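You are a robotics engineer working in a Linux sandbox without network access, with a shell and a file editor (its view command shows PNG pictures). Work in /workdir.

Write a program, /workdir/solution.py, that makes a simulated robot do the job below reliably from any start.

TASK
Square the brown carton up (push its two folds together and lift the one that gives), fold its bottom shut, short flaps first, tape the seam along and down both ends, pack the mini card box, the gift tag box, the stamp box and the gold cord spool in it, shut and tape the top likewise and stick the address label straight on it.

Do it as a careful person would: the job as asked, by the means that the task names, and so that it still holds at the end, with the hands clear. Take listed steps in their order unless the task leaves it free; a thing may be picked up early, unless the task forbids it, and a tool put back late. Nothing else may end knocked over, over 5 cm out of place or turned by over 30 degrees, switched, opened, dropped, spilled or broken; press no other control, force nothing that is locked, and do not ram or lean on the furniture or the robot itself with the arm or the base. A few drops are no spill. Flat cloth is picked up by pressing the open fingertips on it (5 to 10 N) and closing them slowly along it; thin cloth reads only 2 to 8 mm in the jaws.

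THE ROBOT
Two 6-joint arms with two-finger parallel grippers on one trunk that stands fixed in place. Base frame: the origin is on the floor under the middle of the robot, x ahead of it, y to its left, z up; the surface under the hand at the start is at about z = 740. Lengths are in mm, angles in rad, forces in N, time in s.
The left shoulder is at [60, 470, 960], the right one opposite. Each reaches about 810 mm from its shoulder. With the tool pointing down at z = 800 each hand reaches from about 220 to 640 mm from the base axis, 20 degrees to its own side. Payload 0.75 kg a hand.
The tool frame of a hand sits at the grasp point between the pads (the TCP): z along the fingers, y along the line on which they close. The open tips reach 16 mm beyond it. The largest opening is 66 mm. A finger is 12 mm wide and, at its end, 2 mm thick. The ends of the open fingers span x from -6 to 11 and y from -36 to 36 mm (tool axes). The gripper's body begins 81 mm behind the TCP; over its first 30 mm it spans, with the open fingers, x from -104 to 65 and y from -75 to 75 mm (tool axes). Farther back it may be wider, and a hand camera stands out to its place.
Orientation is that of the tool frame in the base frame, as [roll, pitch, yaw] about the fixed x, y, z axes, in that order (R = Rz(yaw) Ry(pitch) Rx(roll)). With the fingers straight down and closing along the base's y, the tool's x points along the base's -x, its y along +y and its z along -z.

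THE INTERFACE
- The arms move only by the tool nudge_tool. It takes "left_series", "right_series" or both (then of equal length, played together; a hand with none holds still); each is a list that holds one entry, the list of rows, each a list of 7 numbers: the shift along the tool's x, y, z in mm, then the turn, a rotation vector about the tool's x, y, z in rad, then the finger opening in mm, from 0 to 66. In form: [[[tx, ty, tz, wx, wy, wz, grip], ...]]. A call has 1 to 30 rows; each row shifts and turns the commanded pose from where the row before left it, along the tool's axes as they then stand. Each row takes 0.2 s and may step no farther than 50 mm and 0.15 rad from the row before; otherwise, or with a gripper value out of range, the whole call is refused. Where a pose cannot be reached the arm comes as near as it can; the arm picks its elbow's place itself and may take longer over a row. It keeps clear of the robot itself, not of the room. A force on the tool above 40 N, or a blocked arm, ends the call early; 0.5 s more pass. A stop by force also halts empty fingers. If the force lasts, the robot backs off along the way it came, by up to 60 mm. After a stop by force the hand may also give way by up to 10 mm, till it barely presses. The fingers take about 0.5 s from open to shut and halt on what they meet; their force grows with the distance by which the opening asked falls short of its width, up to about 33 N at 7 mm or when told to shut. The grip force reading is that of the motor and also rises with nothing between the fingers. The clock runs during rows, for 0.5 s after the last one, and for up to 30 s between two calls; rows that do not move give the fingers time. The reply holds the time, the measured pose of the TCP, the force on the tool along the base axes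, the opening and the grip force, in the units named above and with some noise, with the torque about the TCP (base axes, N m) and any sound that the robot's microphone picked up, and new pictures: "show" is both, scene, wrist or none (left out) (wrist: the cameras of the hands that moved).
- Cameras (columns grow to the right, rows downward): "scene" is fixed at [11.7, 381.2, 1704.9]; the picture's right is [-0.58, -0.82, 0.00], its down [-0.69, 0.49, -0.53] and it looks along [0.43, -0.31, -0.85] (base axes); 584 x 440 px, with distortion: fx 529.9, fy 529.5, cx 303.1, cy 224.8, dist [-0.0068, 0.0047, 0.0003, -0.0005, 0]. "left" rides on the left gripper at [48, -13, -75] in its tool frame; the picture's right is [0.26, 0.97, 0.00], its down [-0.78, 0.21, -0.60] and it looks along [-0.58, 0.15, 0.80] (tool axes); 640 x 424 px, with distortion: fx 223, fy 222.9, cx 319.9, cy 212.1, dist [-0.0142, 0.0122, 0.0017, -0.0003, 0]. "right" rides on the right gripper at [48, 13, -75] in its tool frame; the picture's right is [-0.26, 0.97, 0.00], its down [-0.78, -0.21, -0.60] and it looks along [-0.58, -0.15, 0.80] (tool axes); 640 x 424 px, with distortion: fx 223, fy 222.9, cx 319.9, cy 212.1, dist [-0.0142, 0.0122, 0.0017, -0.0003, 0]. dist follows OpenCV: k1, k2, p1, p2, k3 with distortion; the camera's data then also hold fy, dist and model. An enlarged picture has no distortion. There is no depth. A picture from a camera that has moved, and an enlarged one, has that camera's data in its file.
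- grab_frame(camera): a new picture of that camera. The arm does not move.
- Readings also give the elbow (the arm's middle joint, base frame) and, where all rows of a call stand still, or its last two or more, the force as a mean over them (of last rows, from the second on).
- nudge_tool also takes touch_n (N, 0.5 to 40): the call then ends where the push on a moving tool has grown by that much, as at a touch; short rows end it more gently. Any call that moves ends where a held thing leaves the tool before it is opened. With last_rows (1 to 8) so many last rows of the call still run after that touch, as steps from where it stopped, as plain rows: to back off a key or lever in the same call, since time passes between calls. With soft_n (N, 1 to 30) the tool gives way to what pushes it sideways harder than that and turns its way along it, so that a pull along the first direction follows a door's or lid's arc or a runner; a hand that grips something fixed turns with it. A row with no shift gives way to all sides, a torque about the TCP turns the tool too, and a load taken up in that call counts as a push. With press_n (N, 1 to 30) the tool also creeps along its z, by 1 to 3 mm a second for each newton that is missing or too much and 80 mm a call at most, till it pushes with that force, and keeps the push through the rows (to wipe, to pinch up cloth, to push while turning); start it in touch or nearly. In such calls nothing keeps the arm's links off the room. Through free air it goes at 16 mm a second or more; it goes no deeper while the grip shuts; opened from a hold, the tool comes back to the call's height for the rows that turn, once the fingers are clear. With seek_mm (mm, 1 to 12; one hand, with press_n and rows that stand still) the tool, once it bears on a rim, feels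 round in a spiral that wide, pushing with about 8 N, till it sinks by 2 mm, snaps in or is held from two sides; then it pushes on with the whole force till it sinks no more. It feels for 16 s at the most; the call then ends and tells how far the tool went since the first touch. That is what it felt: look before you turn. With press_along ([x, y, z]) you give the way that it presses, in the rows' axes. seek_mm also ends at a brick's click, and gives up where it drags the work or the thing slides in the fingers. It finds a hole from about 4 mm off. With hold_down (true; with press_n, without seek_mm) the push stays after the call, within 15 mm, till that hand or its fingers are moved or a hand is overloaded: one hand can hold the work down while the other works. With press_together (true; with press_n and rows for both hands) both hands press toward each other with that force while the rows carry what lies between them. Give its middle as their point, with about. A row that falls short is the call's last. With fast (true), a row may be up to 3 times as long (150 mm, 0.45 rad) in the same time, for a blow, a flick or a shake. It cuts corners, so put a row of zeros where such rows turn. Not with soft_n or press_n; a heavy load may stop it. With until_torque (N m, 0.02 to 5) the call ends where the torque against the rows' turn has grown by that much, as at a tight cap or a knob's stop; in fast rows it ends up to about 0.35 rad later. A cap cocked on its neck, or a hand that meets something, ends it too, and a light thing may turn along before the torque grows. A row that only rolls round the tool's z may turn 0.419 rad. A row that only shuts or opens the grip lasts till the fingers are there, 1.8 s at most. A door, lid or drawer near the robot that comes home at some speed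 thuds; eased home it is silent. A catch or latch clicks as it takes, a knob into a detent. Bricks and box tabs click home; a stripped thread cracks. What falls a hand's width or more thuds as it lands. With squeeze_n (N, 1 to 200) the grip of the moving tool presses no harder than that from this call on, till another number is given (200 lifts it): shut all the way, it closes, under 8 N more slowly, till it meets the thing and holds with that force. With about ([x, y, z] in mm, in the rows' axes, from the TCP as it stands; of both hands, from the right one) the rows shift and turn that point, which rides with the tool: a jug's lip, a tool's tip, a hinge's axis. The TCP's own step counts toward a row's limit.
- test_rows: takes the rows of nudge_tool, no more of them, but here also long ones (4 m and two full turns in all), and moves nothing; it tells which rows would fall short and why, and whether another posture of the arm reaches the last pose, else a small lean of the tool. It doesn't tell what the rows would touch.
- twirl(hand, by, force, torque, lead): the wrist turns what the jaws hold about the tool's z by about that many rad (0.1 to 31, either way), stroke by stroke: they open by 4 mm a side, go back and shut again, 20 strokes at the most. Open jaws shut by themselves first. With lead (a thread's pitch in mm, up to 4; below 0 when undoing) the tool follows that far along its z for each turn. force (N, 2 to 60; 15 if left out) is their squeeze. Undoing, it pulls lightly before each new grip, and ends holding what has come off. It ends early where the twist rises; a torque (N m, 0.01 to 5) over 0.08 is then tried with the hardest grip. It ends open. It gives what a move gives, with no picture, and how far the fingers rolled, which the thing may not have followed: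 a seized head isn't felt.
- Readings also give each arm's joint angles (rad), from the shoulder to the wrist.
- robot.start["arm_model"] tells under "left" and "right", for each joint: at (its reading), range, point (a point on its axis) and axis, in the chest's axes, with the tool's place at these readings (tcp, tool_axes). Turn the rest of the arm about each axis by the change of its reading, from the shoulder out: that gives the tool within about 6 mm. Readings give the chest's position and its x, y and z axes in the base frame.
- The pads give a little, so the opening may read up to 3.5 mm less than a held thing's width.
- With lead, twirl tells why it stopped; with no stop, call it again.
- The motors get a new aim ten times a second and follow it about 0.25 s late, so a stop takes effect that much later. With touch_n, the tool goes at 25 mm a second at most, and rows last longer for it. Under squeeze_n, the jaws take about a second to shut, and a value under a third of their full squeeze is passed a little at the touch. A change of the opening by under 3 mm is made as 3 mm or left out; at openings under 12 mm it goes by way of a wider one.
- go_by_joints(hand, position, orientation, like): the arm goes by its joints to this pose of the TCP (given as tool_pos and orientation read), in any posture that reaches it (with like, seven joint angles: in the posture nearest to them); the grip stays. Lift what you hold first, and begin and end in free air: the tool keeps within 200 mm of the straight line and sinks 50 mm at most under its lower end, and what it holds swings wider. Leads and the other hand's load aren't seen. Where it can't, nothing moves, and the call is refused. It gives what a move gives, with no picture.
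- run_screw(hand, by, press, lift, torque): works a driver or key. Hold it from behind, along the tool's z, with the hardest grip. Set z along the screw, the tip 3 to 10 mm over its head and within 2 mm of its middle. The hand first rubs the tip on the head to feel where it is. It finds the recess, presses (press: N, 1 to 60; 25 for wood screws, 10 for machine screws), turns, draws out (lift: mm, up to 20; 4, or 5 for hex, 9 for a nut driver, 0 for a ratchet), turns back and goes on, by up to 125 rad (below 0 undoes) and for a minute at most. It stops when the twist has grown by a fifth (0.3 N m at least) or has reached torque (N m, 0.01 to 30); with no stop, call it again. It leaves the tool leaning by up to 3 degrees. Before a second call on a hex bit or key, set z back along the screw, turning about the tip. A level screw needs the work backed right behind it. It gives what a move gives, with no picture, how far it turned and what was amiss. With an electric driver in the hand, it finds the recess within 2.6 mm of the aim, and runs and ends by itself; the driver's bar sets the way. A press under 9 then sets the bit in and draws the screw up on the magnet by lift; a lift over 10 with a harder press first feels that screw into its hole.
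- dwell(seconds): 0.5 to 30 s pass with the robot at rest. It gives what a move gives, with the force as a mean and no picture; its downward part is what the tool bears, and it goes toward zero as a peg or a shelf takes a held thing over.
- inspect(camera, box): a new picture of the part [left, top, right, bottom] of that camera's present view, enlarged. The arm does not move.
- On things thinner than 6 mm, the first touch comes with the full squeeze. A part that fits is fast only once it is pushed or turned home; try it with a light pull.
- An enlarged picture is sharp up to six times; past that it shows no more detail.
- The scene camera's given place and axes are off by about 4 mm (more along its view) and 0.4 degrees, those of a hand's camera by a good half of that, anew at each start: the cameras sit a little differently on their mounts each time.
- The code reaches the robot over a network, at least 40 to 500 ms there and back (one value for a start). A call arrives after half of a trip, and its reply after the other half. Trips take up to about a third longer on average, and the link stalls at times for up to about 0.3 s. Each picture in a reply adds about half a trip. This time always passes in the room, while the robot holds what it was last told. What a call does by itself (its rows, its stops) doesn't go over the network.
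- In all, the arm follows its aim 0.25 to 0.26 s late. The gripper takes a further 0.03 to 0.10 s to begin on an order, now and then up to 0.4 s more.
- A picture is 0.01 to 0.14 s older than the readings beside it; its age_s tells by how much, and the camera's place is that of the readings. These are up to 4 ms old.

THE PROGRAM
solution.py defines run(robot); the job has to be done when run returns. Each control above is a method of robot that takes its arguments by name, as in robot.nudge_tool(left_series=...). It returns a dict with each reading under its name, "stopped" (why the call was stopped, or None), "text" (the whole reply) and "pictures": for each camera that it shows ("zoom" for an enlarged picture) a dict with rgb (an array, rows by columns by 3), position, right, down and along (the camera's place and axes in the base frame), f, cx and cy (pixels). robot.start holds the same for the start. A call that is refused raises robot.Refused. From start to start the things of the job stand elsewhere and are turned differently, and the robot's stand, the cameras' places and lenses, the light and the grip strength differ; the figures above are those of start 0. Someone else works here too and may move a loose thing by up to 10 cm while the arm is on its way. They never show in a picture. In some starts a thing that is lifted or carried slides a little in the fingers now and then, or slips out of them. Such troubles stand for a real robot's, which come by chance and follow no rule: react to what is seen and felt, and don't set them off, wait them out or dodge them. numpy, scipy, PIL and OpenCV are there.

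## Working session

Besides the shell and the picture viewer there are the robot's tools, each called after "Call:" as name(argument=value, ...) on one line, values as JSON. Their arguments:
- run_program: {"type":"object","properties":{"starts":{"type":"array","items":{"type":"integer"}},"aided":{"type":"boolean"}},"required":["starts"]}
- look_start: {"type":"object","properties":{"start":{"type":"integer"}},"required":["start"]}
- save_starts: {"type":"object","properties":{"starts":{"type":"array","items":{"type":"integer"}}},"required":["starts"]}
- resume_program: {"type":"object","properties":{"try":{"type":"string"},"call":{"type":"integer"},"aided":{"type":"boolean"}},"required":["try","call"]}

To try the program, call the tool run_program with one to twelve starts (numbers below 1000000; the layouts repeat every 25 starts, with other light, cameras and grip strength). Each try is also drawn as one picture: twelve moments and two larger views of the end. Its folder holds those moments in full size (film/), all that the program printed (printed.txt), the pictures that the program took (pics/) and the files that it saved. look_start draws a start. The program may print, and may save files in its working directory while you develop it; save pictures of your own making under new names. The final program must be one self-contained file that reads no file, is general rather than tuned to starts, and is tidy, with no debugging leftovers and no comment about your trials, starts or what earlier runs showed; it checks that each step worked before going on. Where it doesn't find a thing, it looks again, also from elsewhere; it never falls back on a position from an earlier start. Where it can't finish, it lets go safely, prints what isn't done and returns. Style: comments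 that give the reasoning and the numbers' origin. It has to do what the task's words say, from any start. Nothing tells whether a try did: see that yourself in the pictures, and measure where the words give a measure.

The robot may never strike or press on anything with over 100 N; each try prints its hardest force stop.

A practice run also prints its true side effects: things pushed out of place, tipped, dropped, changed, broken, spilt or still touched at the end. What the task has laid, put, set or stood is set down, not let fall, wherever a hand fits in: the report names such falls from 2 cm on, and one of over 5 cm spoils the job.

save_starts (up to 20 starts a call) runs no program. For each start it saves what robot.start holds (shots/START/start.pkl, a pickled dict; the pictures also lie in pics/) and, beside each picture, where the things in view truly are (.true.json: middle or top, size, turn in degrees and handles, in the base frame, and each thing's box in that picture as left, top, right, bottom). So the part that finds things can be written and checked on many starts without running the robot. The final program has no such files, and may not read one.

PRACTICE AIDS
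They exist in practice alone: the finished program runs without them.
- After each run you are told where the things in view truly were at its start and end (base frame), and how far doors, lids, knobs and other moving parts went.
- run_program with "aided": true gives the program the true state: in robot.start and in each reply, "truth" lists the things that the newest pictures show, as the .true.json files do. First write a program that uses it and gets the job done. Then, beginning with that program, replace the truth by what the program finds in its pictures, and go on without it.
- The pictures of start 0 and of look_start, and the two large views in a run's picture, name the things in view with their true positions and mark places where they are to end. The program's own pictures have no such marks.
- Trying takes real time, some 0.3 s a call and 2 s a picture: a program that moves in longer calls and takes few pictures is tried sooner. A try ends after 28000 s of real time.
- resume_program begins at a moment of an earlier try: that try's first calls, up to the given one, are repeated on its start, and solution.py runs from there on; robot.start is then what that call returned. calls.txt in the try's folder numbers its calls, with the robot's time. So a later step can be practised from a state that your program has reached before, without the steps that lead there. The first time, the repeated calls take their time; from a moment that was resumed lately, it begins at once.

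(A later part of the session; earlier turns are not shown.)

```bash
cd /workdir && sed -n 265,660p src/h_job.py
```

```text
            sights = self.sights(CAMERAS, self.carton.outline(), reach)
            carton, _, share = search_carton(sights, [self.carton], [], reach)
            if share < FOUND:
                raise Trouble("the cameras do not find the carton")
            self.carton = lying_carton(carton.floor(), FLAT)
            tracks = np.vstack([tracks, carton_tracks(sights, self.carton) + [len(tracks), len(views), 0, 0, 0, 0]])
            views += [sight.view for sight in sights]
        adjust(rig, views, tracks)
        for hand, names in (("left", ["tray"]), ("right", ["tape gun", "label feeder"])):
            self.places.update(dict.fromkeys(names, pose([470, 340 * rig.arms[hand].chain.side, TABLE])))
            self.locate(hand, names, [300] * 4)
        self.places.update(dict.fromkeys(GOODS, self.places["tray"]))
        self.locate("left", GOODS, (140, 220, 320, 320))
        # What stands behind the feeder and the gun is no part of the job; the hands just stay high there.
        corner = [self.corners("label feeder")[:, 0].max() + 15, self.corners("tape gun")[:, 1].min() - 15, TABLE]
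        self.things["rest"] = [box(pose(corner), [0, 0, 0], [400, -400, 110])]
        self.see_carton()


class Folding(Workplace):
    """Opening, turning and folding the carton."""

    # -- Squaring -----------------------------------------------------------

    def plan_square(self, C):
        """Cost, rotation of the left hand and choice for the right one, for opening the carton at this place."""
        rig = self.rig
        scenes = [self.scene(lying_carton(C, max(FLAT, skew * DEG))) for skew in SWEEP[:, 0]]

        def holding(R):
            rocks = [{80: ROCK, 92: -ROCK}.get(skew, 0) for skew in SWEEP[1:, 0]]
            return [pinning(C, R, -141, 0)] + [pinning(C, R @ rz(rock)) for rock in rocks]

        cost, R = choose(rig.left, stances(C[:3, :3] @ [0, 1, -1], 30, closing=Z, step=5), holding, scenes, 0.0)
        if R is None:
            return np.inf, None, None
        # Lifted farther from the held edge than this, the carton would tip over that edge.
        options = [((place + 105) / 25 + (steep / 20) ** 2 + (bearing / 40) ** 2, (place, steep, bearing, side))
                   for place in (-105, -92, -80) for steep in (0, 7, 14, 20) for bearing in range(-30, 51, 10)
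                   for side in (1, -1)]
        holder = arm_balls(rig.left, rig.left.solve(pinning(C, R)), 0.0)
        scenes = [scene.beside(holder) for scene in scenes]
        more, choice = choose(rig.right, options, lambda c: lifting(C, c), scenes, OPEN)
        return cost + more, R, choice

    def make_room(self):
        """Slide the flat carton to where the left hand can come at its near edge and the right one under its fold."""
        rig, C = self.rig, self.carton.floor()
        outline, hand = at(inv(C), self.carton.outline()), hand_balls(OPEN, -1)
        fingers = at(lifting(HERE, (-105, 7, 0, 1))[0], hand[:, :3])
        tray, gun = (Obstacles(self.things[name]) for name in ("tray", "tape gun"))
        opened = Obstacles(lying_carton(HERE, SWEEP[-1, 0] * DEG).boxes())
        goods = box_corners([b for name in GOODS for b in self.things[name]])

        def rate(F):
            # Opened beyond square, the left wall leans out over the goods; beside the gun a finger has to fit in.
            room = np.array([[thing.distance(at(blend(C, F, s), outline)).min() for thing in (tray, gun)]
                             for s in (0, 0.3, 0.6, 1)])
            spare = np.r_[room[-1], opened.distance(at(inv(F), goods)).min(),
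                          (gun.distance(at(F, fingers)) - hand[:, 3]).min()]
            x, y, bearing = F[0, 3], F[1, 3], heading(F[:3, 0]) / DEG
            # The left hand has most room with the carton 485 mm out and lying across; far out and to the left, the
            # right hand would not reach the end of its sweep.
            off = np.r_[(x - 485) / 35, (bearing + 86) / 25, max(0, y + x / 2 - bearing - 490) / 25,
                        np.maximum([20, 25, 15, 20] - spare, 0) / 9]
            brushing = np.maximum(np.minimum(room[0], 12) - room, 0).sum()
            return off @ off + brushing + (F is not C) * (0.7 + gap(F, C) @ np.array([0.003, 0.5]))

        places = [C] + [pose([x, C[1, 3] + y, TABLE], rz(a * DEG))
                        for x in range(440, 516, 15) for y in range(-64, 65, 8) for a in range(-102, -73, 4)]
        best, goal = np.inf, C
        for rough, F in sorted(((rate(F), F) for F in places), key=lambda pair: pair[0])[:40]:
            cost = rough + self.plan_square(F)[0] if rough + 0.8 < best else np.inf
            if cost < best:
                best, goal = cost, F
        NOTE("room", np.round(C[:2, 3]), heading(C[:3, 0]) / DEG, rate(C), "->", np.round(goal[:2, 3]), heading(goal[:3, 0]) / DEG, rate(goal), best)
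        if goal is C:
            return
        frames = [blend(C, goal, s) for s in np.linspace(0, 1, 4)]
        cartons = [lying_carton(F, self.carton.skew) for F in frames]
        scenes = [self.scene(c) for c in cartons]

        def touching(hand, R, up=0.0):
            return [tip_pose(at(F, [-50 if hand == "left" else 170, -65, 3 * BOARD + up]), R) for F in frames]

        tasks = {h: (gripping(Z), lambda R, h=h: touching(h, R, 3)) for h in HANDS}
        _, choices = choose_both(rig.arms, tasks, scenes, 0.0)
        if choices is None:
            raise Trouble("the hands have no room to slide the carton")
        NOTE("slide", _, *choices.items())
        rig.left.grip = rig.right.grip = 0
        self.approach(**{h: touching(h, R, 10)[0] for h, R in choices.items()})
        paths = {h: [rig.arms[h].pressing(T, -8 * Z + 2.5 * k * unit(poses[-1][:3, 3] - poses[0][:3, 3] + 1e-3))
                     for T, k in zip(poses, (0, 1, 1, 1))] for h, R in choices.items() for poses in [touching(h, R)]}
        self.move(speed=40, rest=1, **{h: p[0] for h, p in paths.items()})
        self.move(speed=60, rest=1, **{h: p[1:] for h, p in paths.items()})
        self.carton = cartons[-1]
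        self.move(speed=80, **{h: touching(h, R, 50)[-1] for h, R in choices.items()})
        self.see_carton()

    def square_up(self):
        """Push the right fold toward the left one and up. The left hand keeps the lower layer from lifting along."""
        if self.carton.skew < 8 * DEG:
            self.make_room()
        rig, C = self.rig, self.carton.floor()
        way = C[:3, :3]
        _, R, choice = self.plan_square(C)
        if choice is None:
            raise Trouble("the hands have no room to open the carton")
        NOTE("square", _, R, choice)
        arc = lifting(C, choice, pressed=True)

        def outside(out, heights):
            return {"left": pinning(C, R, -123 - out, heights[0]),
                    "right": shifted(arc[0], way @ [1.2 * out, 0, heights[1]])}

        def reached(out, heights, speed):
            self.move(speed=speed, rest=2, **outside(out, heights))
            return heights + np.array([arm.now[2, 3] - arm.aim[2, 3] for arm in rig.arms.values()])

        rig.left.grip, rig.right.grip = 0, OPEN
        self.travel(rest=1, **outside(24, (55, 75)))
        self.confirm()
        # The lowest flap juts out 4 mm from under the others, and the fold stands 5 mm off the table. A pad that
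        # touches the table sticks, so the tips feel where it is, and then skim in: one over that ledge, one under the
        # fold.
        reached(19, (12, 10), 80)
        floor = reached(19, (-6, -3), 25)
        skim = floor + (4.5, 2.5)
        reached(19, skim, 20)
        aimed = 2 * skim - reached(14, skim, 20)
        NOTE("floor", floor, aimed - skim)
        self.move(left=outside(0, aimed)["left"], speed=20, rest=1)
        self.move(left=rig.left.pressing(outside(0, floor + BOARD)["left"], -12 * Z), speed=20, rest=1)
        NOTE("down", at(inv(C), at(rig.left.now, TIP * Z)) - floor[0] * Z)
        self.move(right=outside(0, aimed)["right"], speed=25, rest=1)
        NOTE("under", at(inv(C), at(rig.right.now, [0, -choice[3] * OPEN / 2, TIP])) - floor[1] * Z, rig.right.force)
        self.move(right=arc[1:], speed=45, rest=18)     # slowly: the folds are the stiffer the faster they are bent
        self.move(right=arc[-2:4:-1] + [arc[5] @ pose(-30 * Z)], speed=100)
        self.carton = lying_carton(C, 90 * DEG)
        self.unpin(C)
        self.see_carton()

    def unpin(self, C):
        """Take the left hand off the lowest flap.

        A fingertip may have dug into the board and would carry the carton off, so the hand rocks from corner to corner
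        first, and then a look tells whether the flap has stayed on the table.
        """
        left, lying = self.rig.left, self.carton
        here = left.now
        away = [shifted(here, C[:3, :3] @ d) for d in ([0, -2, 12], [0, -22, 18], [0, -40, 60])]
        # The carton as it would be with its near edge carried to the last of these poses.
        hung = lying.but(T=C @ pose(-47 * Y) @ turn_about(130 * Y, -13 * DEG * X) @ inv(C) @ lying.T)
        for _ in range(3):
            self.move(left=[left.pressing(here @ pose(R=rz(k * ROCK)), -3 * Z) for k in (0, 1, -1)], speed=40, spin=0.4)
            self.move(left=[away[0] @ pose(R=rz(-ROCK))] + away[1:], speed=60, rest=1)
            sights = self.sights(CAMERAS, lying.outline())
            _, down, _ = fit_carton(sights, lying, self.screens("carton"))
            _, up, share = fit_carton(sights, hung, self.screens("carton"))
            NOTE("unpin", down, up, share)
            if share < FOUND or up <= 1.2 * down:
                return
        raise Trouble("the carton clings to the left hand")

    # -- Turning the carton -------------------------------------------------

    def facing(self, pair, *cartons):
        """Which of the two walls of a pair each hand works on: the one that looks toward its shoulder."""
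        toward = sum(c.wall(pair)[:3, 0] @ Y for c in cartons or [self.carton])
        return {"left": pair + 2 * (toward < 0), "right": pair + 2 * (toward >= 0)}

    def roll(self):
        """Lay the carton that stands with its shut end up on its far side, so that the open end looks toward the robot.

        Only the pads have friction, so each open hand straddles an edge and presses one pad's end on a wall, near the
        corner that is to rise. That makes a free pivot: the lifted carton tips by its own weight, till it hangs beyond
        the angle at which its lowest edge passes under the pivot. That edge is set down, and the carton rolled over it.
        """
        rig, carton = self.rig, self.carton
        up, rising = -Z, -np.sign(carton.T[0, 1]) * Y
        corners = at(inv(carton.T), box_corners(carton.boxes()))
        edge = corners[np.argmin(corners @ (up + rising))]
        pivot = rising * (SHORT / 2 - 17) + up * 26
        hang = 64 * DEG
        axis, spin = np.cross(rising, up), wrap(2 * heading(carton.T[:3, 0]) - np.pi) / -2

        def lying(place):
            return [carton.but(T=pose([*place, 0], rz(spin) @ carton.T[:3, :3] @ rot(axis * np.pi / 2))).on_table()]

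        last, = lying(self.spots((505, -10), lying)[0][1])
        landing = [last.but(T=last.T @ turn_about(edge, axis * (a - np.pi / 2)))
                   for a in np.linspace(hang - 6 * DEG, np.pi / 2, 4)]
        hanging = at(landing[0].T, pivot) - 0.3 * (at(last.T, pivot) - at(landing[0].T, pivot))
        cartons = [carton]
        for s in np.linspace(0, 1, 7)[1:]:
            R = rz(s * s * spin) @ carton.T[:3, :3] @ rot(axis * s * hang)
            way = (1 - s * s) * at(carton.T, pivot) + s * s * hanging
            cartons.append(carton.but(T=pose(way - R @ pivot, R)).on_table(14 * (s > 0.6)))
        cartons += landing
        walls, scenes = self.facing(0, *cartons), [self.scene(c) for c in cartons]
        turns = [np.arctan2(c.T[2, :3] @ rising, c.T[2, :3] @ up) for c in cartons]

        def holding(hand, choice, off=0.0):
            round_, tilt, slant, side = choice
            poses = []
            for c, turn in zip(cartons, turns):
                n = c.wall(walls[hand])[:3, 0]
                point = at(c.T, pivot)
                point = point + n * (n @ (c.wall(walls[hand])[:3, 3] - point) + BOARD / 2 + off)
                followed = np.clip(1.2 * (turn - 22 * DEG), 0, 50 * DEG)    # of the carton's turn, by the hand
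                free = c.T[:3, :3] @ rot(-axis * (round_ * DEG + turn - followed)) @ up
                across = np.sin(tilt * DEG) * free - np.cos(tilt * DEG) * n
                z = rot(across * slant * DEG) @ (-np.cos(tilt * DEG) * free - np.sin(tilt * DEG) * n)
                poses.append(tip_pose(point + across * OPEN / 2, axes(z, y=side * across)))
            return poses

        options = [(((a - 25) / 60) ** 2 + (slant / 25) ** 2 + abs(tilt - 42) / 20, (a, tilt, slant, side))
                   for a in range(-15, 66, 10) for tilt in (42, 50) for slant in (-30, -15, 0, 15, 30)
                   for side in (1, -1)]
        choices = {h: self.pick(h, options, lambda c: holding(h, c, 3), scenes, "take hold of the carton", OPEN)
                   for h in HANDS}
        rig.left.grip = rig.right.grip = OPEN
        self.approach(**{h: holding(h, c, 8)[0] for h, c in choices.items()})
        rig.settle(*HANDS, tries=1)
        paths = {h: [rig.arms[h].pressing(T, -7 * c.wall(walls[h])[:3, 0], [0, -choice[-1] * OPEN / 2, TIP])
                     for T, c in zip(holding(h, choice), cartons)] for h, choice in choices.items()}
        self.move(speed=30, rest=1, **{h: p[0] for h, p in paths.items()})
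        self.move(speed=80, rest=1, **{h: p[1:] for h, p in paths.items()})
        self.carton = last
        away = {h: holding(h, c, 10)[-1] for h, c in choices.items()}
        self.move(speed=60, **{h: [T, T @ pose(-40 * Z)] for h, T in away.items()})
        self.see_carton()

    def steer(self, spots, states, walls):
        """Take the carton by the flap of one of these walls through states(place), with the hand and to the place that
        suit best."""
        rig, best, hand = self.rig, np.inf, None
        for rough, place in spots:
            for h, wall in product(HANDS, walls if rough + 1.5 < best else ()):
                way = states(place)
                cost, found = self.plan({h: self.pinch(wall, (0, 20, -20, 40, -40, 60, -60), way)}, way, [wall])
                if found and rough + cost < best:
                    best, hand, paths, cartons = rough + cost, h, found, way
        if hand is None:
            raise Trouble("the hands have no room to take the carton by a flap")
        poses = paths[hand]
        rig.arms[hand].grip = 36
        self.approach(**{hand: poses[0]})
        rig.settle(hand, tries=1)
        rig.fingers(squeeze=18, rows=6, **{hand: 0})
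        self.move(speed=90, rest=1, **{hand: poses[1:]})
        self.carton = cartons[-1]
        rig.fingers(**{hand: 36})
        self.withdraw(**{hand: 55})
        self.see_carton()

    def stand_up(self):
        """Raise the lying carton by its upper flap, so that this end comes on top. Its lowest edge would wedge on the
        table as it passes under the hand, so it is lifted clear by then."""
        carton = self.carton
        axis, spin = unit(np.cross(carton.T[:3, 2], Z)), wrap(2 * heading(carton.T[:3, 0]) - np.pi) / -2

        def raising(place):
            shift, cartons = np.r_[place - carton.T[:2, 3], 0], []
            for s in np.linspace(0, 1, 10):
                T = pose(carton.T[:3, 3] + s * shift, rz(s * spin) @ rot(axis * s * np.pi / 2) @ carton.T[:3, :3])
                cartons.append(carton.but(T=T).on_table(np.interp(s, [0.2, 0.45], [0, CARRY])))
            return cartons + [cartons[-1].on_table(2)]

        self.steer(self.spots((420, carton.T[1, 3]), lambda place: raising(place)[3::3]), raising,
                   [1 if carton.T[2, 1] > 0 else 3])

    def swing(self, wanted, bearing, slack=1.0):
        """Turn and shift the standing carton by one of its long flaps, till its length lies along the bearing
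        (degrees). With goods in it, it is too heavy for the flap and stays on the table."""
        T = self.carton.T
        spin, lift = wrap(2 * (bearing * DEG - heading(T[:3, 0]))) / 2, CARRY if len(self.goods) == len(GOODS) else 3

        def swinging(place):
            shift = np.r_[place - T[:2, 3], 0]
            return [self.carton.but(T=pose(T[:3, 3] + s * shift + up * Z, rz(s * spin) @ T[:3, :3]))
                    for s, up in zip([0, 0.02, 0.25, 0.5, 0.75, 1, 1], [0, lift, lift, lift, lift, lift, 2])]

        spots = self.spots(wanted, lambda place: swinging(place)[2::2])
        misplaced = np.linalg.norm(spots[0][1] - T[:2, 3]) > 18 * slack or abs(spin) > 6 * DEG * slack
        # A tube that the table's friction holds askew springs back when it is lifted.
        if misplaced or abs(self.carton.skew - np.pi / 2) > 10 * DEG:
            self.steer(spots, swinging, (1, 3))

    # -- Flaps --------------------------------------------------------------

    def pinch(self, wall, asides, cartons):
        """Options and path for holding a flap between the pads while the carton passes through these states."""
        def path(choice):
            aside, slant, side = choice
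            return [c.flap(wall) @ pose([0, aside, FLAP - 10], axes(rx(slant * DEG) @ -Z, y=side * X)) for c in cartons]

        return [(((aside - asides[0]) / 50) ** 2 + (slant / 45) ** 2, (aside, slant, side))
                for aside in asides for slant in range(-50, 51, 10) for side in (1, -1)], path

    def push(self, wall, asides, cartons):
        """Options and path for keeping the shut fingertips on a flap while it goes through these states."""
        angles = np.array([c.folds[0, wall] for c in cartons]) / DEG
        inward, W = np.sign(angles[-1] - angles[0]), cartons[0].wall(wall)[:3, :3]

        def path(choice):
            R, rise, aside = choice
            return [tip_pose(at(c.flap(wall), [inward * (BOARD / 2 + 2 + 8 * (a == angles[0])), aside, PUSH_REACH]),
                             rot(-W[:, 1] * rise * DEG * (a - angles[0]) / (angles[-1] - angles[0])) @ R)
                    for c, a in zip(cartons, angles)]

        # A finger's sides spread by 21 degrees, so it must lean more than that from the flap to touch with its tip.
        lean = -15 if inward < 0 else 38 - angles[0] / (2 if angles[0] < 0 else 3)
        return [(cost + abs(rise) / 100 + k / 3, (R, rise, aside))
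                for cost, R in stances(W @ [-np.tan(lean * DEG), -asides[0] / 80, -1], 30, step=15)
                for rise in ((0, -20) if inward < 0 else (0, 20, 35)) for k, aside in enumerate(asides)], path

    def bear(self, wall, asides, cartons):
        """As push, for holding the carton fast through a flap that comes to lie on the goods."""
        def path(choice):
            R, aside = choice
            return [tip_pose(at(c.flap(wall), [BOARD / 2 + 8 * (c is cartons[0]), aside, 46]), R) for c in cartons]

        return [(cost + k / 3, (R, aside))
                for cost, R in gripping(cartons[-1].flap(wall)[:3, 0]) for k, aside in enumerate(asides)], path

    def plan(self, tasks, cartons, walls):
        """Cost and tool poses for the tasks (options and path) of one or both hands on the flaps of these walls."""
        arms, scenes = self.rig.arms, [self.scene(c, stubs=walls) for c in cartons[:1] + cartons]
        whole = {h: (options, lambda choice, path=path: [path(choice)[0] @ pose(-55 * Z)] + path(choice))
                 for h, (options, path) in tasks.items()}
        if len(tasks) == 2:
            cost, choices = choose_both(arms, whole, scenes, 15.0)
        else:
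            (hand, task), = whole.items()
            idle = arms[opposite(hand)]
            cost, choice = choose(arms[hand], *task, [scene.beside(arm_balls(idle, idle.q)) for scene in scenes], 15.0)
            choices = choice and {hand: choice}
        NOTE("plan", walls, cost, *(choices or {}).items())
        return cost, choices and {h: tasks[h][1](choice) for h, choice in choices.items()}

    def bend(self, *alternatives):
        """Bend flaps by the best of the alternatives, and return the hands' paths. An alternative has, for one or both
        hands, the method (pinch, bear or push), the wall, the angles (degrees) and the places along the flap.

        The carton slides more easily than a flap bends, so a hand that pinches or bears takes up the other one's push,
        and a hand whose flap lies shut holds the carton down through it.
        """
        rig, carton, plans = self.rig, self.carton, []
        for moves in alternatives:
            walls = [wall for _, wall, _, _ in moves.values()]
            cartons = [carton.but(folds=dict(zip(walls, step)))
                       for step in np.transpose([angles for _, _, angles, _ in moves.values()]) * DEG]
            tasks = {h: method(wall, asides, cartons) for h, (method, wall, _, asides) in moves.items()}
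            plans.append((*self.plan(tasks, cartons, walls), moves, cartons))
        _, paths, moves, cartons = min(plans, key=lambda plan: plan[0])
        if paths is None:
            raise Trouble("the hands have no room to fold the flaps")
        forces, pinchers = {}, [h for h in moves if moves[h][0] == self.pinch]
        for h, (_, wall, angles, _) in moves.items():
            forces[h] = np.array([0 * Z if a == angles[0] else -HOLD_DOWN * Z if a == angles[-1] > 90 else
                                  -flap_torque(wall, a - carton.folds[0, wall] / DEG) / PUSH_REACH * c.flap(wall)[:3, 0]
                                  for a, c in zip(angles, cartons)])
            rig.arms[h].grip = 36 if h in pinchers else 0
        for h in moves:
            if moves[h][0] != self.push:
                forces[h][:, :2] = -forces[opposite(h)][:, :2]
        self.approach(**{h: p[0] for h, p in paths.items()})
        for h in pinchers:
            forces[h][:, 2] = -4
            rig.settle(h, tries=1)
            rig.fingers(squeeze=30, rows=6, **{h: 0})
        aims = {h: [rig.arms[h].pressing(*pair) for pair in zip(p, forces[h])][1:] for h, p in paths.items()}
        self.move(speed=28, rest=15, **aims)
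        self.carton = cartons[-1]
        return paths

    def let_go(self, paths, walls):
        """Let bent flaps spring back, which they do by about four tenths."""
        self.move(speed=70, **{h: [p[-3], shifted(p[-3] @ pose(-25 * Z), 45 * Z)] for h, p in paths.items()})
        self.carton = self.carton.but(folds={wall: SPRING_BACK * self.carton.folds[0, wall] for wall in walls})
        self.see_carton()

    def face_robot(self, slack):
        """Stand the carton across, where both hands reach over its flaps; to be packed, nearer to the goods."""
        self.swing((395, 50) if self.carton.taped[1] else (400, 0), -90, slack)

    def flare(self):
        """Bend the long flaps out of the hands' way: the near one between the pads, the far one from inside."""
        self.face_robot(1)
        near, far = (3, 1) if self.carton.T[0, 1] > 0 else (1, 3)
        rest = self.carton.folds[0] / DEG
        pulled = np.linspace(rest[near], -48, 5)
        pushed = np.r_[rest[far] + 10, np.linspace(rest[far], -48, 5)[1:]]
        paths = self.bend(*({a: (self.pinch, near, pulled, [0, 20, -20]), b: (self.push, far, pushed, [0, 20, -20])}
```

```bash
cd /workdir && sed -n 660,1040p src/h_job.py
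```

```text
        paths = self.bend(*({a: (self.pinch, near, pulled, [0, 20, -20]), b: (self.push, far, pushed, [0, 20, -20])}
                            for a, b in (HANDS, HANDS[::-1])))
        self.move(speed=70, **{h: p[-3] for h, p in paths.items()})
        self.rig.fingers(**dict.fromkeys(HANDS, 20))
        self.let_go(paths, (1, 3))

    def plan_short(self, hand, held, first, second):
        """Cost, the holder's pose, the other hand's poses at these angles, and the lever of its second push."""
        carton, holder, wall = self.carton, opposite(hand), self.facing(0)[hand]
        W, corner = carton.wall(wall)[:3, :3], 1 if held == (wall + 1) % 4 else -1
        holding = self.pinch(held, [corner * a for a in (70, 55, 40)], [carton])
        cost, hold = self.plan({holder: holding}, [carton], [held])
        if hold is None:
            return np.inf, None, None, None
        # The open tube gives way by 10 degrees, till the flap comes down between the long walls and squares it.
        giving = carton.skew - corner * 10 * DEG * (carton.folds[1, 1] < 1)
        skews = np.r_[np.interp(first, [0, 15, 60, 100], [carton.skew, giving, giving, np.pi / 2]),
                      [np.pi / 2] * len(second)]
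        cartons = [carton.sheared(skew, held).but(folds={wall: a * DEG}) for skew, a in zip(skews, first + second)]
        scenes = [self.scene(c, more=[box(c.flap(i), [-10, -LONG / 2, 30], [10, LONG / 2, FLAP + 8]) for i in (1, 3)],
                             other=(holder, hold[holder][0])) for c in cartons]

        def pushing(choice):
            lean, twist, aside, reach = choice
            poses = []
            for c, (y, z) in zip(cartons, [(64, 68)] * len(first) + [(aside, reach)] * len(second)):
                inward = np.interp(c.folds[0, wall] / DEG, [0, 149], [32, 0])
                R = axes(W @ [-np.tan(inward * DEG), corner * np.tan(lean * DEG), -1], y=rz(twist * DEG) @ W[:, 0])
                poses.append(tip_pose(at(c.flap(wall), [BOARD / 2 + 2, corner * y, z]), R))
            return poses

        options = [(abs(lean - 15) / 30 + (50 - aside) / 30 + (58 - reach) / 12, (lean, twist + half, aside, reach))
                   for lean in range(5, 31, 5) for twist in range(-45, 46, 15) for half in (0, 180)
                   for aside in (50, 42, 34) for reach in (58, 52, 46)]
        more, choice = choose(self.rig.arms[hand], options, pushing, scenes, 0.0)
        more -= 5 * W[:, 0] @ carton.wall(held)[:3, 0]      # at a narrow corner the flap would jam on the held one
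        NOTE("short", hand, held, cost, more, choice)
        return (cost + more, hold[holder][0], pushing(choice), choice[-1]) if choice else (np.inf, None, None, None)

    def fold_short(self, hand, deep):
        """Crease a short flap.

        The carton slides or shears more easily than a flap bends, so the other hand holds a long flap, and the first
        push is slow and near their common corner. A deep second one, nearer to the fold, where the hand has room, takes
        the flap on down into the carton, so that it stays level when let go.
        """
        self.face_robot(2.2)
        rig, carton = self.rig, self.carton
        holder, wall = opposite(hand), self.facing(0)[hand]
        rest = carton.folds[0, wall] / DEG
        first, second = [-14, 15, 35, 60, 80, 100], [42, 65, 90, 110, 125, 138, 151] if deep else [42]
        plans = [self.plan_short(hand, held, first, second) for held in (1, 3)]
        _, hold, poses, reach = min(plans, key=lambda plan: plan[0])
        if poses is None:
            raise Trouble("the hands have no room to fold a short flap")
        rig.arms[holder].grip, rig.arms[hand].grip = 36, 0
        self.approach(**{holder: hold, hand: poses[0]})
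        rig.settle(*HANDS, tries=1)
        rig.fingers(squeeze=20, rows=6, **{holder: 0})
        # The fold's torque (N mm) on its first and on its second bending, over the fingertips' lever.
        needed = np.r_[np.interp(first - rest, [0, 15, 135], [0, 250, 500]) / 68,
                       np.interp(second, [max(55, rest), 110, 149], [0, 430, 530]) / reach]
        forces = [-force * carton.flap(wall, a * DEG)[:3, 0] for a, force in zip(first + second, needed)]
        pushes = [rig.arms[hand].pressing(T, force) for T, force in zip(poses, forces)]
        holds = [rig.arms[holder].pressing(hold, -force * [1, 1, 0]) for force in forces]
        self.move(speed=10, **{hand: pushes[1:4], holder: holds[1:4]})
        self.move(speed=30, rest=5, **{hand: pushes[4:6], holder: holds[4:6]})
        self.move(speed=80, **{hand: [poses[4], poses[3], poses[2], poses[6]], holder: hold})
        if deep:
            self.move(speed=45, rest=25, **{hand: pushes[7:], holder: holds[7:]})
            self.move(speed=80, **{hand: [poses[-3], poses[-5], poses[-6]], holder: hold})
        self.carton = carton.but(folds={wall: SPRING_BACK * max(first + second) * DEG})
        self.withdraw(**{hand: 80})
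        rig.fingers(**{holder: 36})
        self.withdraw(**{holder: 55})
        self.see_carton()

    def crease_long(self):
        """Fold both long flaps down and let them go. First the seam is turned so that the right hand can tape it."""
        self.swing(*TAPING_PLACE)
        rig, walls, S, packed = self.rig, self.facing(1), self.seam_frame(), self.carton.taped[1]

        def folding(hand, wait=0, asides=(0, -20, 20)):
            first = min(CREASED, self.carton.folds[0, walls[hand]] / DEG) - 8
            angles = [first] * (1 + wait) + [a for a in (-12, 8, 25, 45, 65, 80, 91) if a > first + 10]
            return self.push, walls[hand], angles, asides

        if packed:
            # The flap over the pile could not be creased, so the left hand holds it till the first long flap lies on
            # it. The right hand pushes close to it, or the carton would swing round the left one.
            wall = 0 if self.carton.wall(0)[:3, 0] @ S[:3, 0] < 0 else 2
            closing, first = folding("right", 2, (-40, -34, -28)), self.carton.folds[0, wall] / DEG - 8
            angles = [first, (first + ON_GOODS) / 2] + [ON_GOODS] * (len(closing[2]) - 2)
            holding = self.bear, wall, angles, (-32, -26, -38)
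        else:
            # A push under the flared flap would lift the light carton and tilt it about the pinched flap's fold.
            # Bending that flap inward first presses the carton down against this.
            closing, first = folding("right", 1), self.carton.folds[0, walls["left"]] / DEG
            angles = [first] + [max(first, min(a + 28, 8)) for a in closing[2][1:]]
            holding = self.pinch, walls["left"], angles, (0, -20, 20)
        paths = self.bend({"left": holding, "right": closing})
        if packed:
            self.carton = self.carton.but(folds={wall: np.pi / 2})
        else:
            rig.fingers(left=24)
        self.move(left=rig.left.now @ pose(-15 * Z), speed=80)
        self.withdraw(left=80)
        self.let_go(paths | self.bend({"left": folding("left")}), (1, 3))

    def hold_shut(self):
        """Press both long flaps down with the left hand, a fingertip on each, clear of where the tape begins."""
        rig, left, S = self.rig, self.rig.left, self.seam_frame()
        R = min((axes(S[:3, :3] @ [np.sin(40 * DEG), 0, -np.cos(40 * DEG)], y=s * S[:3, 1]) for s in (1, -1)),
                key=lambda R: abs(left.solve(pose(S[:3, 3], R))[5]))
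        rest = min(CREASED, self.carton.folds[0, [1, 3]].min() / DEG)
        reach = 60.0    # from the folds; the jaws close as these spots near each other, so that the pads need not slide
        for angle in (rest - 12, rest + 8, (rest + 98) / 2, 90):
            T = tip_pose(at(S, [-40, 0, reach * np.cos(angle * DEG)]), R)
            left.grip = min(OPEN, SHORT + BOARD - 2 * reach * np.sin(angle * DEG))
            if angle < rest:
                self.travel(rest=1, left=shifted(T, 40 * Z))
                self.confirm()
                self.move(left=T, speed=80, rest=1)
                rig.settle("left")
            else:
                force = 2 * flap_torque(1, angle - rest) / reach + 5 * (angle == 90)
                self.move(left=left.pressing(T, -force * Z), speed=40, rest=1)
        sights, shut = self.sights(CAMERAS, self.carton.outline()), dict.fromkeys(range(4), np.pi / 2)
        carton, _, share = fit_carton(sights, self.carton.but(folds=shut), self.screens("carton"))
        NOTE("shut", at(inv(S) @ left.now, TIP * Z), share)
        if share < FOUND or left.now[2, 3] > T[2, 3] + 9:
            raise Trouble("the long flaps do not shut")
        self.carton = self.last_seen = carton.but(folds=shut)


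class Packing(Folding):
    """The steps in which a hand brings something to the carton: the tape, the goods and the label."""

    # -- Taking up and putting back -----------------------------------------

    def grasp(self, arm, name, take, grip, way, squeeze):
        """Grip a thing at the tool pose `take`; way has the tool poses that lead up from where it belongs."""
        rig = self.rig
        for T, speed in ((take @ pose(-30 * Z), 150), (take, 60)):
            self.move(speed=speed, rest=1, **{arm.name: T})
            rig.settle(arm.name)
        self.held, self.grip = Held(arm, name, [T @ inv(grip) for T in way], arm.grip), grip
        del self.things[name]
        rig.fingers(squeeze=squeeze, rows=6, **{arm.name: 0})
        self.feel()

    def feel(self):
        if self.held.arm.width < EMPTY:
            raise Trouble("the %s is not in the hand" % self.held.name)

    def carry(self, balls):
        self.held.arm.carried = np.c_[at(inv(self.grip), balls[:, :3]), balls[:, 3:]]

    def forget_held(self):
        """Till the next look, the thing is taken to lie in its old place."""
        arm, name, *_ = self.held
        self.held = arm.load = arm.carried = None
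        if name in self.places:
            self.things[name] = placed(self.places[name], THINGS[name].bulk)

    def put_back(self):
        """Set the held thing down in its place, by the way that it came."""
        arm, _, way, opening = self.held
        poses = [F @ self.grip for F in way]
        self.travel(**{arm.name: poses[-1]})
        self.move(speed=80, spin=0.4, **{arm.name: poses[-2]})
        arm.load = arm.load and (GUN_ON_NOSE, arm.load[1])
        self.move(speed=80, spin=0.4, rest=1, **{arm.name: poses[-3::-1]})
        self.forget_held()
        self.rig.fingers(**{arm.name: opening})
        self.withdraw(**{arm.name: 90})

    # -- Tape ---------------------------------------------------------------

    def plan_gun(self, G, tilts=(0, -5, -10)):
        """The grip's tilt, and tool poses that tip the gun, which lies in the frame G, up over its nose and lift it."""
        nose = at(G, [5, -8, -GUN_HEIGHT])

        def raising(choice, shares=(0.33, 0.65)):
            tilt, lean, elevation, veer = choice
            upright = rotvec(gun_pose(Z, elevation, rz(veer * DEG) @ -G[:3, 0])[:3, :3] @ G[:3, :3].T)
            poses = [turn_about(nose, upright * s) @ G @ gun_grip(tilt) for s in (*shares, 1)]
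            lying = G @ turn_about([0, 31, -10], lean * DEG * X) @ gun_grip(tilt)
            return [lying] + poses[:-1] + [shifted(poses[-1], [-20, 0, 110])]

        options = [(abs(tilt) / 15 + lean / 5 + abs(rise - 45) / 40 + abs(veer + 15) / 50, (tilt, lean, rise, veer))
                   for tilt in tilts for lean in range(2, 15) for rise in (45, 60) for veer in (0, -15, -30)]
        choice = self.pick("right", options, raising, self.scene(without=["tape gun"]), "take up the tape gun", 22.0)
        return choice[0], raising(choice, np.linspace(0.02 * choice[1], 0.65, 10))

    def bend_wrist(self, flipped):
        """High above the table, let the right wrist go over to its other posture."""
        arm = self.rig.right
        if arm.flipped != flipped:
            T = pose([400, -380, 1080], axes([0.2, 0.5, -0.8], y=Y if flipped else -Y))
            self.travel(right=T)
            q = arm.chain.inverse(T @ pose(R=rz(np.pi)), flip=flipped)
            self.ran(any(self.rig.jump("right", q) and np.abs(arm.q - q).max() < 0.15 for _ in range(3)))

    def take_gun(self):
        """Take the gun up by its handle. Only with the wrist bent backward can the arm take it round the carton."""
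        arm = self.rig.right
        arm.grip = 44
        self.bend_wrist(True)
        self.travel(rest=2, right=self.plan_gun(self.places["tape gun"])[1][0] @ pose(-90 * Z))
        G = self.unmoved("tape gun", self.sights(["right"], self.corners("tape gun")))
        # If the gun slipped out in an earlier attempt, it is still to go back to where it lay before that.
        self.places["tape gun"] = self.gun_home = G if self.gun_home is None else self.gun_home
        tilt, poses = self.plan_gun(G)
        grip, homeward = gun_grip(tilt), self.plan_gun(self.gun_home, [tilt])[1]
        self.travel(right=poses[0] @ pose(-90 * Z))
        self.grasp(arm, "tape gun", poses[0], grip, homeward, 200)      # the full squeeze
        middle = at(inv(grip), GUN_MIDDLE)
        arm.load = (GUN_ON_NOSE, middle)
        self.move(right=poses[1:-1], speed=80, spin=0.4, rest=1)
        arm.load = (GUN_MASS, middle)
        self.carry(gun_balls())
        self.move(right=poses[-1], speed=80, spin=0.4, rest=1)
        self.feel()

    def see_held_gun(self):
        """Measure how the gun sits in the hand, and where the carton has been pushed to."""
        arm, gun = self.rig.right, THINGS["tape gun"]
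        self.feel()

        def slipped(x):
            return arm.now @ inv(self.grip) @ moved(pose(GUN_HELD), x) @ pose(-GUN_HELD)

        bulk = placed(arm.now @ inv(self.grip), gun.bulk)
        sights = self.sights(CAMERAS, box_corners(bulk[:5]))
        x, _, share = fit(sights, lambda x: placed(slipped(x), gun.solids), [8, 3, 4, 1.5, 4, 4], self.carton.boxes())
        NOTE("held gun", share, np.round(x, 1))
        if share < FOUND:
            raise Trouble("the tape gun has slipped in the hand")
        self.grip, carton = inv(slipped(x)) @ arm.now, self.carton
        screens = placed(slipped(x), gun.bulk) + self.screens("carton")
        spread = [6, 6, 0.5, 0.1, 0.1, 2]       # it can only have slid on the table
        x, _, share = fit(sights, lambda x: carton.but(T=moved(carton.T, x)).boxes(), spread, screens, 12.0)
        if share > SURE:
            self.carton = carton.but(T=moved(carton.T, x))

    def seam_frame(self):
        """Frame on the middle of the shut end, with x along the seam and away from the robot."""
        T = self.carton.T
        return pose(T[:3, 3] + (WALL_HALF[1] + BOARD) * Z, axes(Z, x=T[:3, 0] * np.sign(T[0, 0])))

    def gun_aim(self, along, up, elevation, push_along=0.0, push_up=0.0):
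        """The aim that has the roller's middle at this place of the seam frame, pushing with this force."""
        S = self.seam_frame()
        G = gun_pose(at(S, [along, 0, up]), elevation, -S[:3, 0])
        force = S[:3, :3] @ [push_along, 0, push_up]
        # Beyond 0.4 N m the handle prises the jaws apart, and the gun turns in them by 25 degrees for each N m.
        held = at(G, GUN_HELD)
        torque = G[:3, 2] @ (np.cross(G[:3, 3] - held, -force) + np.cross(at(G, GUN_MIDDLE) - held, -4.4 * Z)) / 1000
        T = G @ turn_about(GUN_HELD, -np.sign(torque) * max(0.0, abs(torque) - 0.4) * 25 * DEG * Z) @ self.grip
        return self.rig.right.pressing(T, force, at(inv(T), G[:3, 3]))

    def tape(self):
        """Tape the seam in one strip: up the far wall, along the top toward the robot, and down the near wall.

        The tape takes only where the roller presses within 12 mm of the seam, and is then heard to rip off its roll.
        Every push shifts the gun a little in the jaws, so it is measured anew before each stretch. The roller goes
        round the edges in the air, where it cannot hook behind them. A stop on the way is given as gun_aim takes it;
        the tape takes from 3 N on, and the handle's elevations are those that keep the roll clear of the carton.
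        """
        rig, left = self.rig, self.rig.left
        wall = LONG / 2 + BOARD + ROLLER

        def go(*stops, speed=40):
            self.move(right=[self.gun_aim(*stop) for stop in stops], speed=speed, rest=1)

        def measure(*stops):
            go(*stops)
            self.see_held_gun()

        def aim(*stops):
            go(*stops, speed=70)
            rig.settle("right")

        def lay(*stops, speed=40, fresh=False):
            rig.heard = ""
            for stop in stops:
                go(stop, speed=speed)
                roller = (inv(self.seam_frame()) @ rig.right.now @ inv(self.grip))[:3, 3]
                NOTE("lay", stop[:2], np.round(roller))
                if abs(roller[0] - stop[0]) > 45 and stop[1] > 0:
                    raise Trouble("the tape gun's roller is caught")
            if "rip" not in rig.heard or "snap" in rig.heard and not fresh:
                raise Trouble("the tape did not run off in one piece")

        self.travel(right=self.gun_aim(160, 40, 102))
        measure((150, 25, 104))
        measure((145, -20, 108))
        aim((137, -42, 108))
        lay((wall, -42, 108, -4), (wall, -42, 108, -5.8), (wall, -5, 108, -5.8), fresh=True)
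        measure((wall, 2, 105, -2.5), (124, 12, 102, -1.5), (118, 22, 102, -0.5), (106, 26, 100))
        aim((98, 19, 100))
        lay((96, ROLLER, 100, 0, -3), (88, ROLLER, 99, 0, -7), (20, ROLLER, 95, 0, -8))
        # The tape holds the flaps now, so the left hand can make way and hold the carton from the side.
        aside = self.seam_frame()[:3, :3] @ [-10, 70, 30]
        self.move(left=[left.now @ pose(-15 * Z), shifted(left.now @ pose(-30 * Z), aside)], speed=80, rest=1)
        measure((20, 20, 90))
        left.grip, S = 0, self.seam_frame()
        R = self.pick("left", stances(S[:3, :3] @ [0, -1, -1], 20), lambda R: [tip_pose(at(S, [30, 55, 2]), R)],
                      self.scene(without=["carton"], other=("right", None)), "hold the carton")
        hold = tip_pose(at(S, [30, 55, 2]), R)
        self.move(left=[hold @ pose(-50 * Z), shifted(hold, 10 * Z), left.pressing(hold, -14 * Z)], speed=100, rest=1)
        aim((26, 19, 90))
        lay((26, ROLLER, 90, 0, -8), (-40, ROLLER, 80, 0, -8), (-110, ROLLER, 50, 0, -7), speed=60)
        measure((-122, ROLLER, 45, 0, -5), (-145, 10, 35), (-145, -10, 30))
        aim((-136, -25, 30))
        lay((-wall, -25, 30, 3), (-wall, -25, 30, 5.5), (-wall, -43, 30, 5.5))
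        # Raising the handle brings the blade onto the tape.
        for elevation in (44, 48, 52, 56, 60, 64):
            go((-wall - (elevation - 44) / 5, -43, elevation, 5))
            if "snap" in rig.heard:
                break
        go((-170, -43, 50), (-170, 60, 60), speed=80)
        # With the push gone, the jaws square the handle again.
        self.grip = pose(self.grip[:3, 3], axes(self.grip[:3, 2] * [1, 0, 1], y=-Y))
        self.move(left=[hold, hold @ pose(-60 * Z)], speed=60)

    def seal(self):
        """Hold the long flaps shut, tape them, put the gun back, and look at the tape."""
        if self.carton.folds[0, [1, 3]].max() < 70 * DEG:
            self.swing(*TAPING_PLACE, slack=2.5)
        self.locate("right", ["tape gun"])
        self.hold_shut()
        self.take_gun()
        self.tape()
        self.put_back()
        self.gun_home = None
        self.bend_wrist(False)
        self.carton = self.carton.but(taped=True)
        try:
            sights = self.see_carton(right=(-58, 30, 310))     # low and near, so as to see the far wall
            gaps = tape_gaps(sights, self.carton, self.screens("carton"))
        finally:
            self.carton = self.last_seen = self.carton.but(taped=False)
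        # Glare can hide the three places on a wall; after two strips that were heard to take, that calls for no third.
        top = self.carton.taped[1]
        self.strips[top] += 1
        if gaps > (1 if self.strips[top] == 1 else 3):
            raise Trouble("the tape does not cover the seam and both ends")
        self.carton = self.carton.but(taped=True)
        self.carton = self.last_seen = self.carton if top else self.carton.upended()

    # -- Goods --------------------------------------------------------------

    def right_spool(self):
        """A spool that slipped out may lie on its side. The hand takes it at one flange, leaning by 45 degrees, and
        stands it on the tray leaning as far the other way."""
        name, home = "lying spool", self.places["tray"] @ pose(5 * Z)       # the other goods have left the tray by now
        self.places |= {name: self.places["gold cord spool"], "gold cord spool": home}
        self.things["gold cord spool"] = []
        self.locate("left", [name], (150, 320, 320))

        def righting(choice):
            end, side, spin = choice
            grip = tip_pose([7, 0, 20], axes([1, 0, -1], y=side * Y))
            take, put = self.places[name] @ pose(R=rz(end)) @ ON_SIDE @ grip, home @ pose(R=rz(spin * DEG)) @ grip
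            return [take @ pose(-60 * Z), take, shifted(take, 70 * Z)] + [shifted(put, up * Z) for up in (70, 25, 0)]

        options = [(0, (end, side, spin)) for end in (0, np.pi) for side in (1, -1) for spin in range(0, 360, 30)]
        before, take, lifted, *down = righting(self.pick("left", options, righting, self.scene(without=[name, "tray"]),
                                                         "stand the spool up", OPEN, steady=False))
        self.travel(rest=2, left=before)
        self.unmoved(name, self.sights(["left"], self.corners(name), 15))
        self.grasp(self.rig.left, name, take, inv(home) @ down[-1], down[::-1], 10)
        del self.places[name]
        self.move(left=lifted, speed=100)
        self.put_back()

    def pack(self, name):
        """Set one of the goods down in its corner of the carton."""
        self.face_robot(2.2)
```

```bash
cd /workdir && ls runs | tail -60 | tr '\n' ' '; echo; grep -n "tails" runs/10[4-9]_*/log.txt | cut -c1-150 | head -70; cat final.py b.sh
```

```text
090_start101 091_start108 092_start101 093_start108 094_start102 094_start103 094_start104 094_start106 094_start120 094_start124 095_start106 096_start106 097_start106 098_start106 099_start106 100_start106 101_start201 101_start203 101_start205 101_start206 101_start207 101_start221 102_start200 102_start209 102_start211 102_start212 102_start213 102_start214 103_start215 103_start216 103_start217 103_start218 103_start219 103_start222 103_start223 103_start225 104_start226 104_start228 104_start229 104_start231 104_start234 104_start235 104_start238 104_start239 105_start226 106_start234 107_start226 108_start238 109_start250 109_start251 109_start252 109_start253 109_start254 109_start255 109_start256 109_start257 109_start258 109_start259 109_start260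 109_start261 
runs/104_start226/log.txt:155:   tails  far 0.26 62 near 0.69 58
runs/104_start226/log.txt:305:   tails  far 0.48 90 near 0.58 90
runs/104_start228/log.txt:155:   tails  far 0.37 58 near 0.89 58
runs/104_start228/log.txt:388:   tails  far 0.37 90 near 0.83 70
runs/104_start229/log.txt:152:   tails  far 0.30 62 near 0.65 62
runs/104_start229/log.txt:357:   tails  far 0.51 90 near 0.58 90
runs/104_start231/log.txt:153:   tails  far 0.44 62 near 0.83 58
runs/104_start231/log.txt:340:   tails  far 0.46 90 near 0.83 90
runs/104_start234/log.txt:153:   tails  far 0.18 62 near 0.81 54
runs/104_start234/log.txt:398:   tails  far 0.49 90 near 0.51 90
runs/104_start235/log.txt:158:   tails  far 0.41 58 near 0.91 54
runs/104_start235/log.txt:311:   tails  far 0.44 90 near 0.83 78
runs/104_start238/log.txt:154:   tails  far 0.32 66 near 0.70 58
runs/104_start238/log.txt:346:   tails  far 0.50 90 near 0.55 90
runs/104_start239/log.txt:196:   tails  far 0.21 62 near 0.80 58
runs/104_start239/log.txt:403:   tails  far 0.35 90 near 0.51 90
runs/106_start234/log.txt:103:   tails  far 0.44 90 near 0.52 90
runs/109_start250/log.txt:159:   tails  far 0.26 58 near 0.87 54
runs/109_start250/log.txt:316:   tails  far 0.46 90 near 0.52 90
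runs/109_start251/log.txt:155:   tails  far 0.24 58 near 0.67 54
runs/109_start251/log.txt:305:   tails  far 0.48 90 near 0.60 90
runs/109_start252/log.txt:203:   tails  far 0.25 58 near 0.75 54
runs/109_start252/log.txt:422:   tails  far 0.47 90 near 0.54 90
runs/109_start253/log.txt:155:   tails  far 0.40 58 near 0.84 38
runs/109_start253/log.txt:389:   tails  far 0.45 90 near 0.77 54
runs/109_start254/log.txt:151:   tails  far 0.34 62 near 0.67 62
runs/109_start254/log.txt:352:   tails  far 0.57 90 near 0.56 90
runs/109_start255/log.txt:164:   tails  far 0.34 58 near 0.83 50
runs/109_start255/log.txt:354:   tails  far 0.49 90 near 0.56 90
runs/109_start256/log.txt:156:   tails  far 0.40 58 near 0.83 58
runs/109_start256/log.txt:309:   tails  far 0.44 90 near 0.83 90
runs/109_start257/log.txt:153:   tails  far 0.46 62 near 0.87 58
runs/109_start257/log.txt:322:   tails  far 0.41 90 near 0.79 78
runs/109_start258/log.txt:159:   tails  far 0.31 58 near 0.63 54
runs/109_start258/log.txt:340:   tails  far 0.45 90 near 0.51 90
runs/109_start259/log.txt:154:   tails  far 0.20 58 near 0.75 54
runs/109_start259/log.txt:420:   tails  far 0.45 90 near 0.52 90
runs/109_start260/log.txt:170:   tails  far 0.43 58 near 0.89 58
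runs/109_start260/log.txt:334:   tails  far 0.47 90 near 0.85 78
runs/109_start261/log.txt:193:   tails  far 0.39 58 near 0.88 34
runs/109_start261/log.txt:368:   tails  far 0.43 90 near 0.82 54
# final.py: the clean program, without the development hooks
import re
parts='a_geom b_kin c_rig d_cal e_plan f_things g_see h_job'.split()
s='\n\n\n'.join(open('/workdir/src/%s.py'%p).read().strip('\n') for p in parts)+'\n\n\ndef run(robot):\n    Job(robot).work()\n'
s=''.join(l for l in s.splitlines(True) if not re.match(r'\s*(NOTE\(|WHY\(|if _ > 3: WHY)',l))
assert 'NOTE' not in s and 'WHY' not in s
compile(s,'solution.py','exec'); open('/workdir/solution.py','w').write(s); print(s.count('\n'),'lines; longest',max(map(len,s.split('\n'))), 'over 120:',sum(len(l)>120 for l in s.split('\n')))
python3 build.py a_geom.py b_kin.py c_rig.py d_cal.py e_plan.py f_things.py g_see.py h_job.py x_dev.py x_truth.py x_exp.py x_main.py
```

```bash
cd /workdir && grep -n -B14 -A14 "lay (-125.3, -43\|lay \[-125.3, -43\|lay.*-43" runs/109_start253/log.txt | cut -c1-200 | head -80
```

```text
131-   lay (20,11.80) [27. -0. 10.]
132-   held gun 0.92 [ 0.6  0.7 -0.9  0.3  0.  -1.5]
133- roller [288] [17 0 20] axis [0 -57 0] w22 err [-3 1 -6 -3 2 -5]
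134-   pick hold the carton left 0.55 z[-0.07 -0.66 -0.75] y[-0.38  0.71 -0.59]
135-   lay (26,11.80) [26.  1. 10.]
136-   [call 295] heard: rip, rip
137-   lay (-40,11.80) [-38.  -2.  10.]
138-   [call 296] heard: rip, rip
139-   lay (-110,11.80) [-112.   -2.    8.]
140-   held gun 0.84 [ 0.7  0.6  0.1 -0.2 -0.8  0.6]
141- roller [300] [-140 -3 -5] axis [-1 -57 0] w22 err [-1 0 -5 -1 0 -5]
142-   lay (-125.30,-25) [-117.   -1.  -13.]
143-   [call 304] heard: rip
144-   lay (-125.30,-25) [-103.    0.   10.]
145:   lay (-125.30,-43) [-102.    1.   -0.]
146-   [call 308] heard: snap
147-   pick look left 0.09 (112,46,0)
148-   pick look right 0.27 (-68,30,0)
149-   fit 380.89 0.81
150-carton [322] K[412 -27 868] hd -33 up[0 0 57] skew 88 F0[90,90,90,90] err 5
151-     tape left 11 11 10 10 10 11 11 10 10 10 11 11 9 9 5 11 11 11 - - -
152-     tape right - - - - 7 7 7 7 7 7 8 8 8 8 9 - - - 5 6 6
153-     tape scene 8 8 8 8 8 8 8 9 9 9 9 9 - - - - - - - - -
154-   tape TTTTTTTTTTTTTTTTTTTTT
155-   tails  far 0.40 58 near 0.84 38
156-== 322 roll 
157-   pick take hold of the carton left 1.42 (25,42,15,1)
158-   pick take hold of the carton right 0.55 (35,42,0,1)
159-   unmoved carton 0.82 [ 0. -0. -0.] 0.33
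--
364-   lay (20,11.80) [28. -3.  9.]
365-   held gun 0.92 [ 1.1  1.  -0.6  0.5 -0.6 -1.4]
366- roller [629] [16 3 22] axis [-1 -57 0] w22 err [-3 2 -5 -3 2 -4]
367-   pick hold the carton left 0.56 z[-0.08 -0.66 -0.74] y[-0.37  0.72 -0.6 ]
368-   lay (26,11.80) [25. -1.  9.]
369-   [call 634] heard: rip
370-   lay (-40,11.80) [-38.  -2.   9.]
371-   [call 635] heard: rip, rip
372-   lay (-110,11.80) [-110.   -2.    8.]
373-   held gun 0.87 [ 0.2  0.2 -1.7 -0.2 -0.9  0.7]
374- roller [639] [-143 -1 -2] axis [-1 -57 0] w22 err [-1 1 -4 -2 1 -5]
375-   [call 642] heard: rip
376-   lay (-125.30,-25) [-119.   -2.  -13.]
377-   lay (-125.30,-25) [-105.   -2.   12.]
378:   lay (-125.30,-43) [-105.   -0.   -1.]
379-   [call 645] heard: rip
380-   [call 647] heard: snap
381-   pick look left 0.09 (112,46,0)
382-   pick look right 0.27 (-68,30,0)
383-   fit 362.36 0.80
384-carton [661] K[422 -11 790] hd -36 up[0 0 57] skew 92 F0[90,90,90,90] err 5
385-     tape left 10 10 10 11 11 11 11 11 11 10 11 10 9 10 9 11 10 10 - - -
386-     tape right - - - 7 7 7 7 8 8 8 8 8 8 8 9 - - - 6 6 7
387-     tape scene 9 8 8 8 8 8 9 8 9 9 9 9 - - - - - - - - -
388-   tape TTTTTTTTTTTTTTTTTTTTT
389-   tails  far 0.45 90 near 0.77 54
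390-== 661 take_label 
391-   pick look right 0.13 (-165,62,0)
392-located [665] label [401 -451] -4 e[2 5 -2]
```

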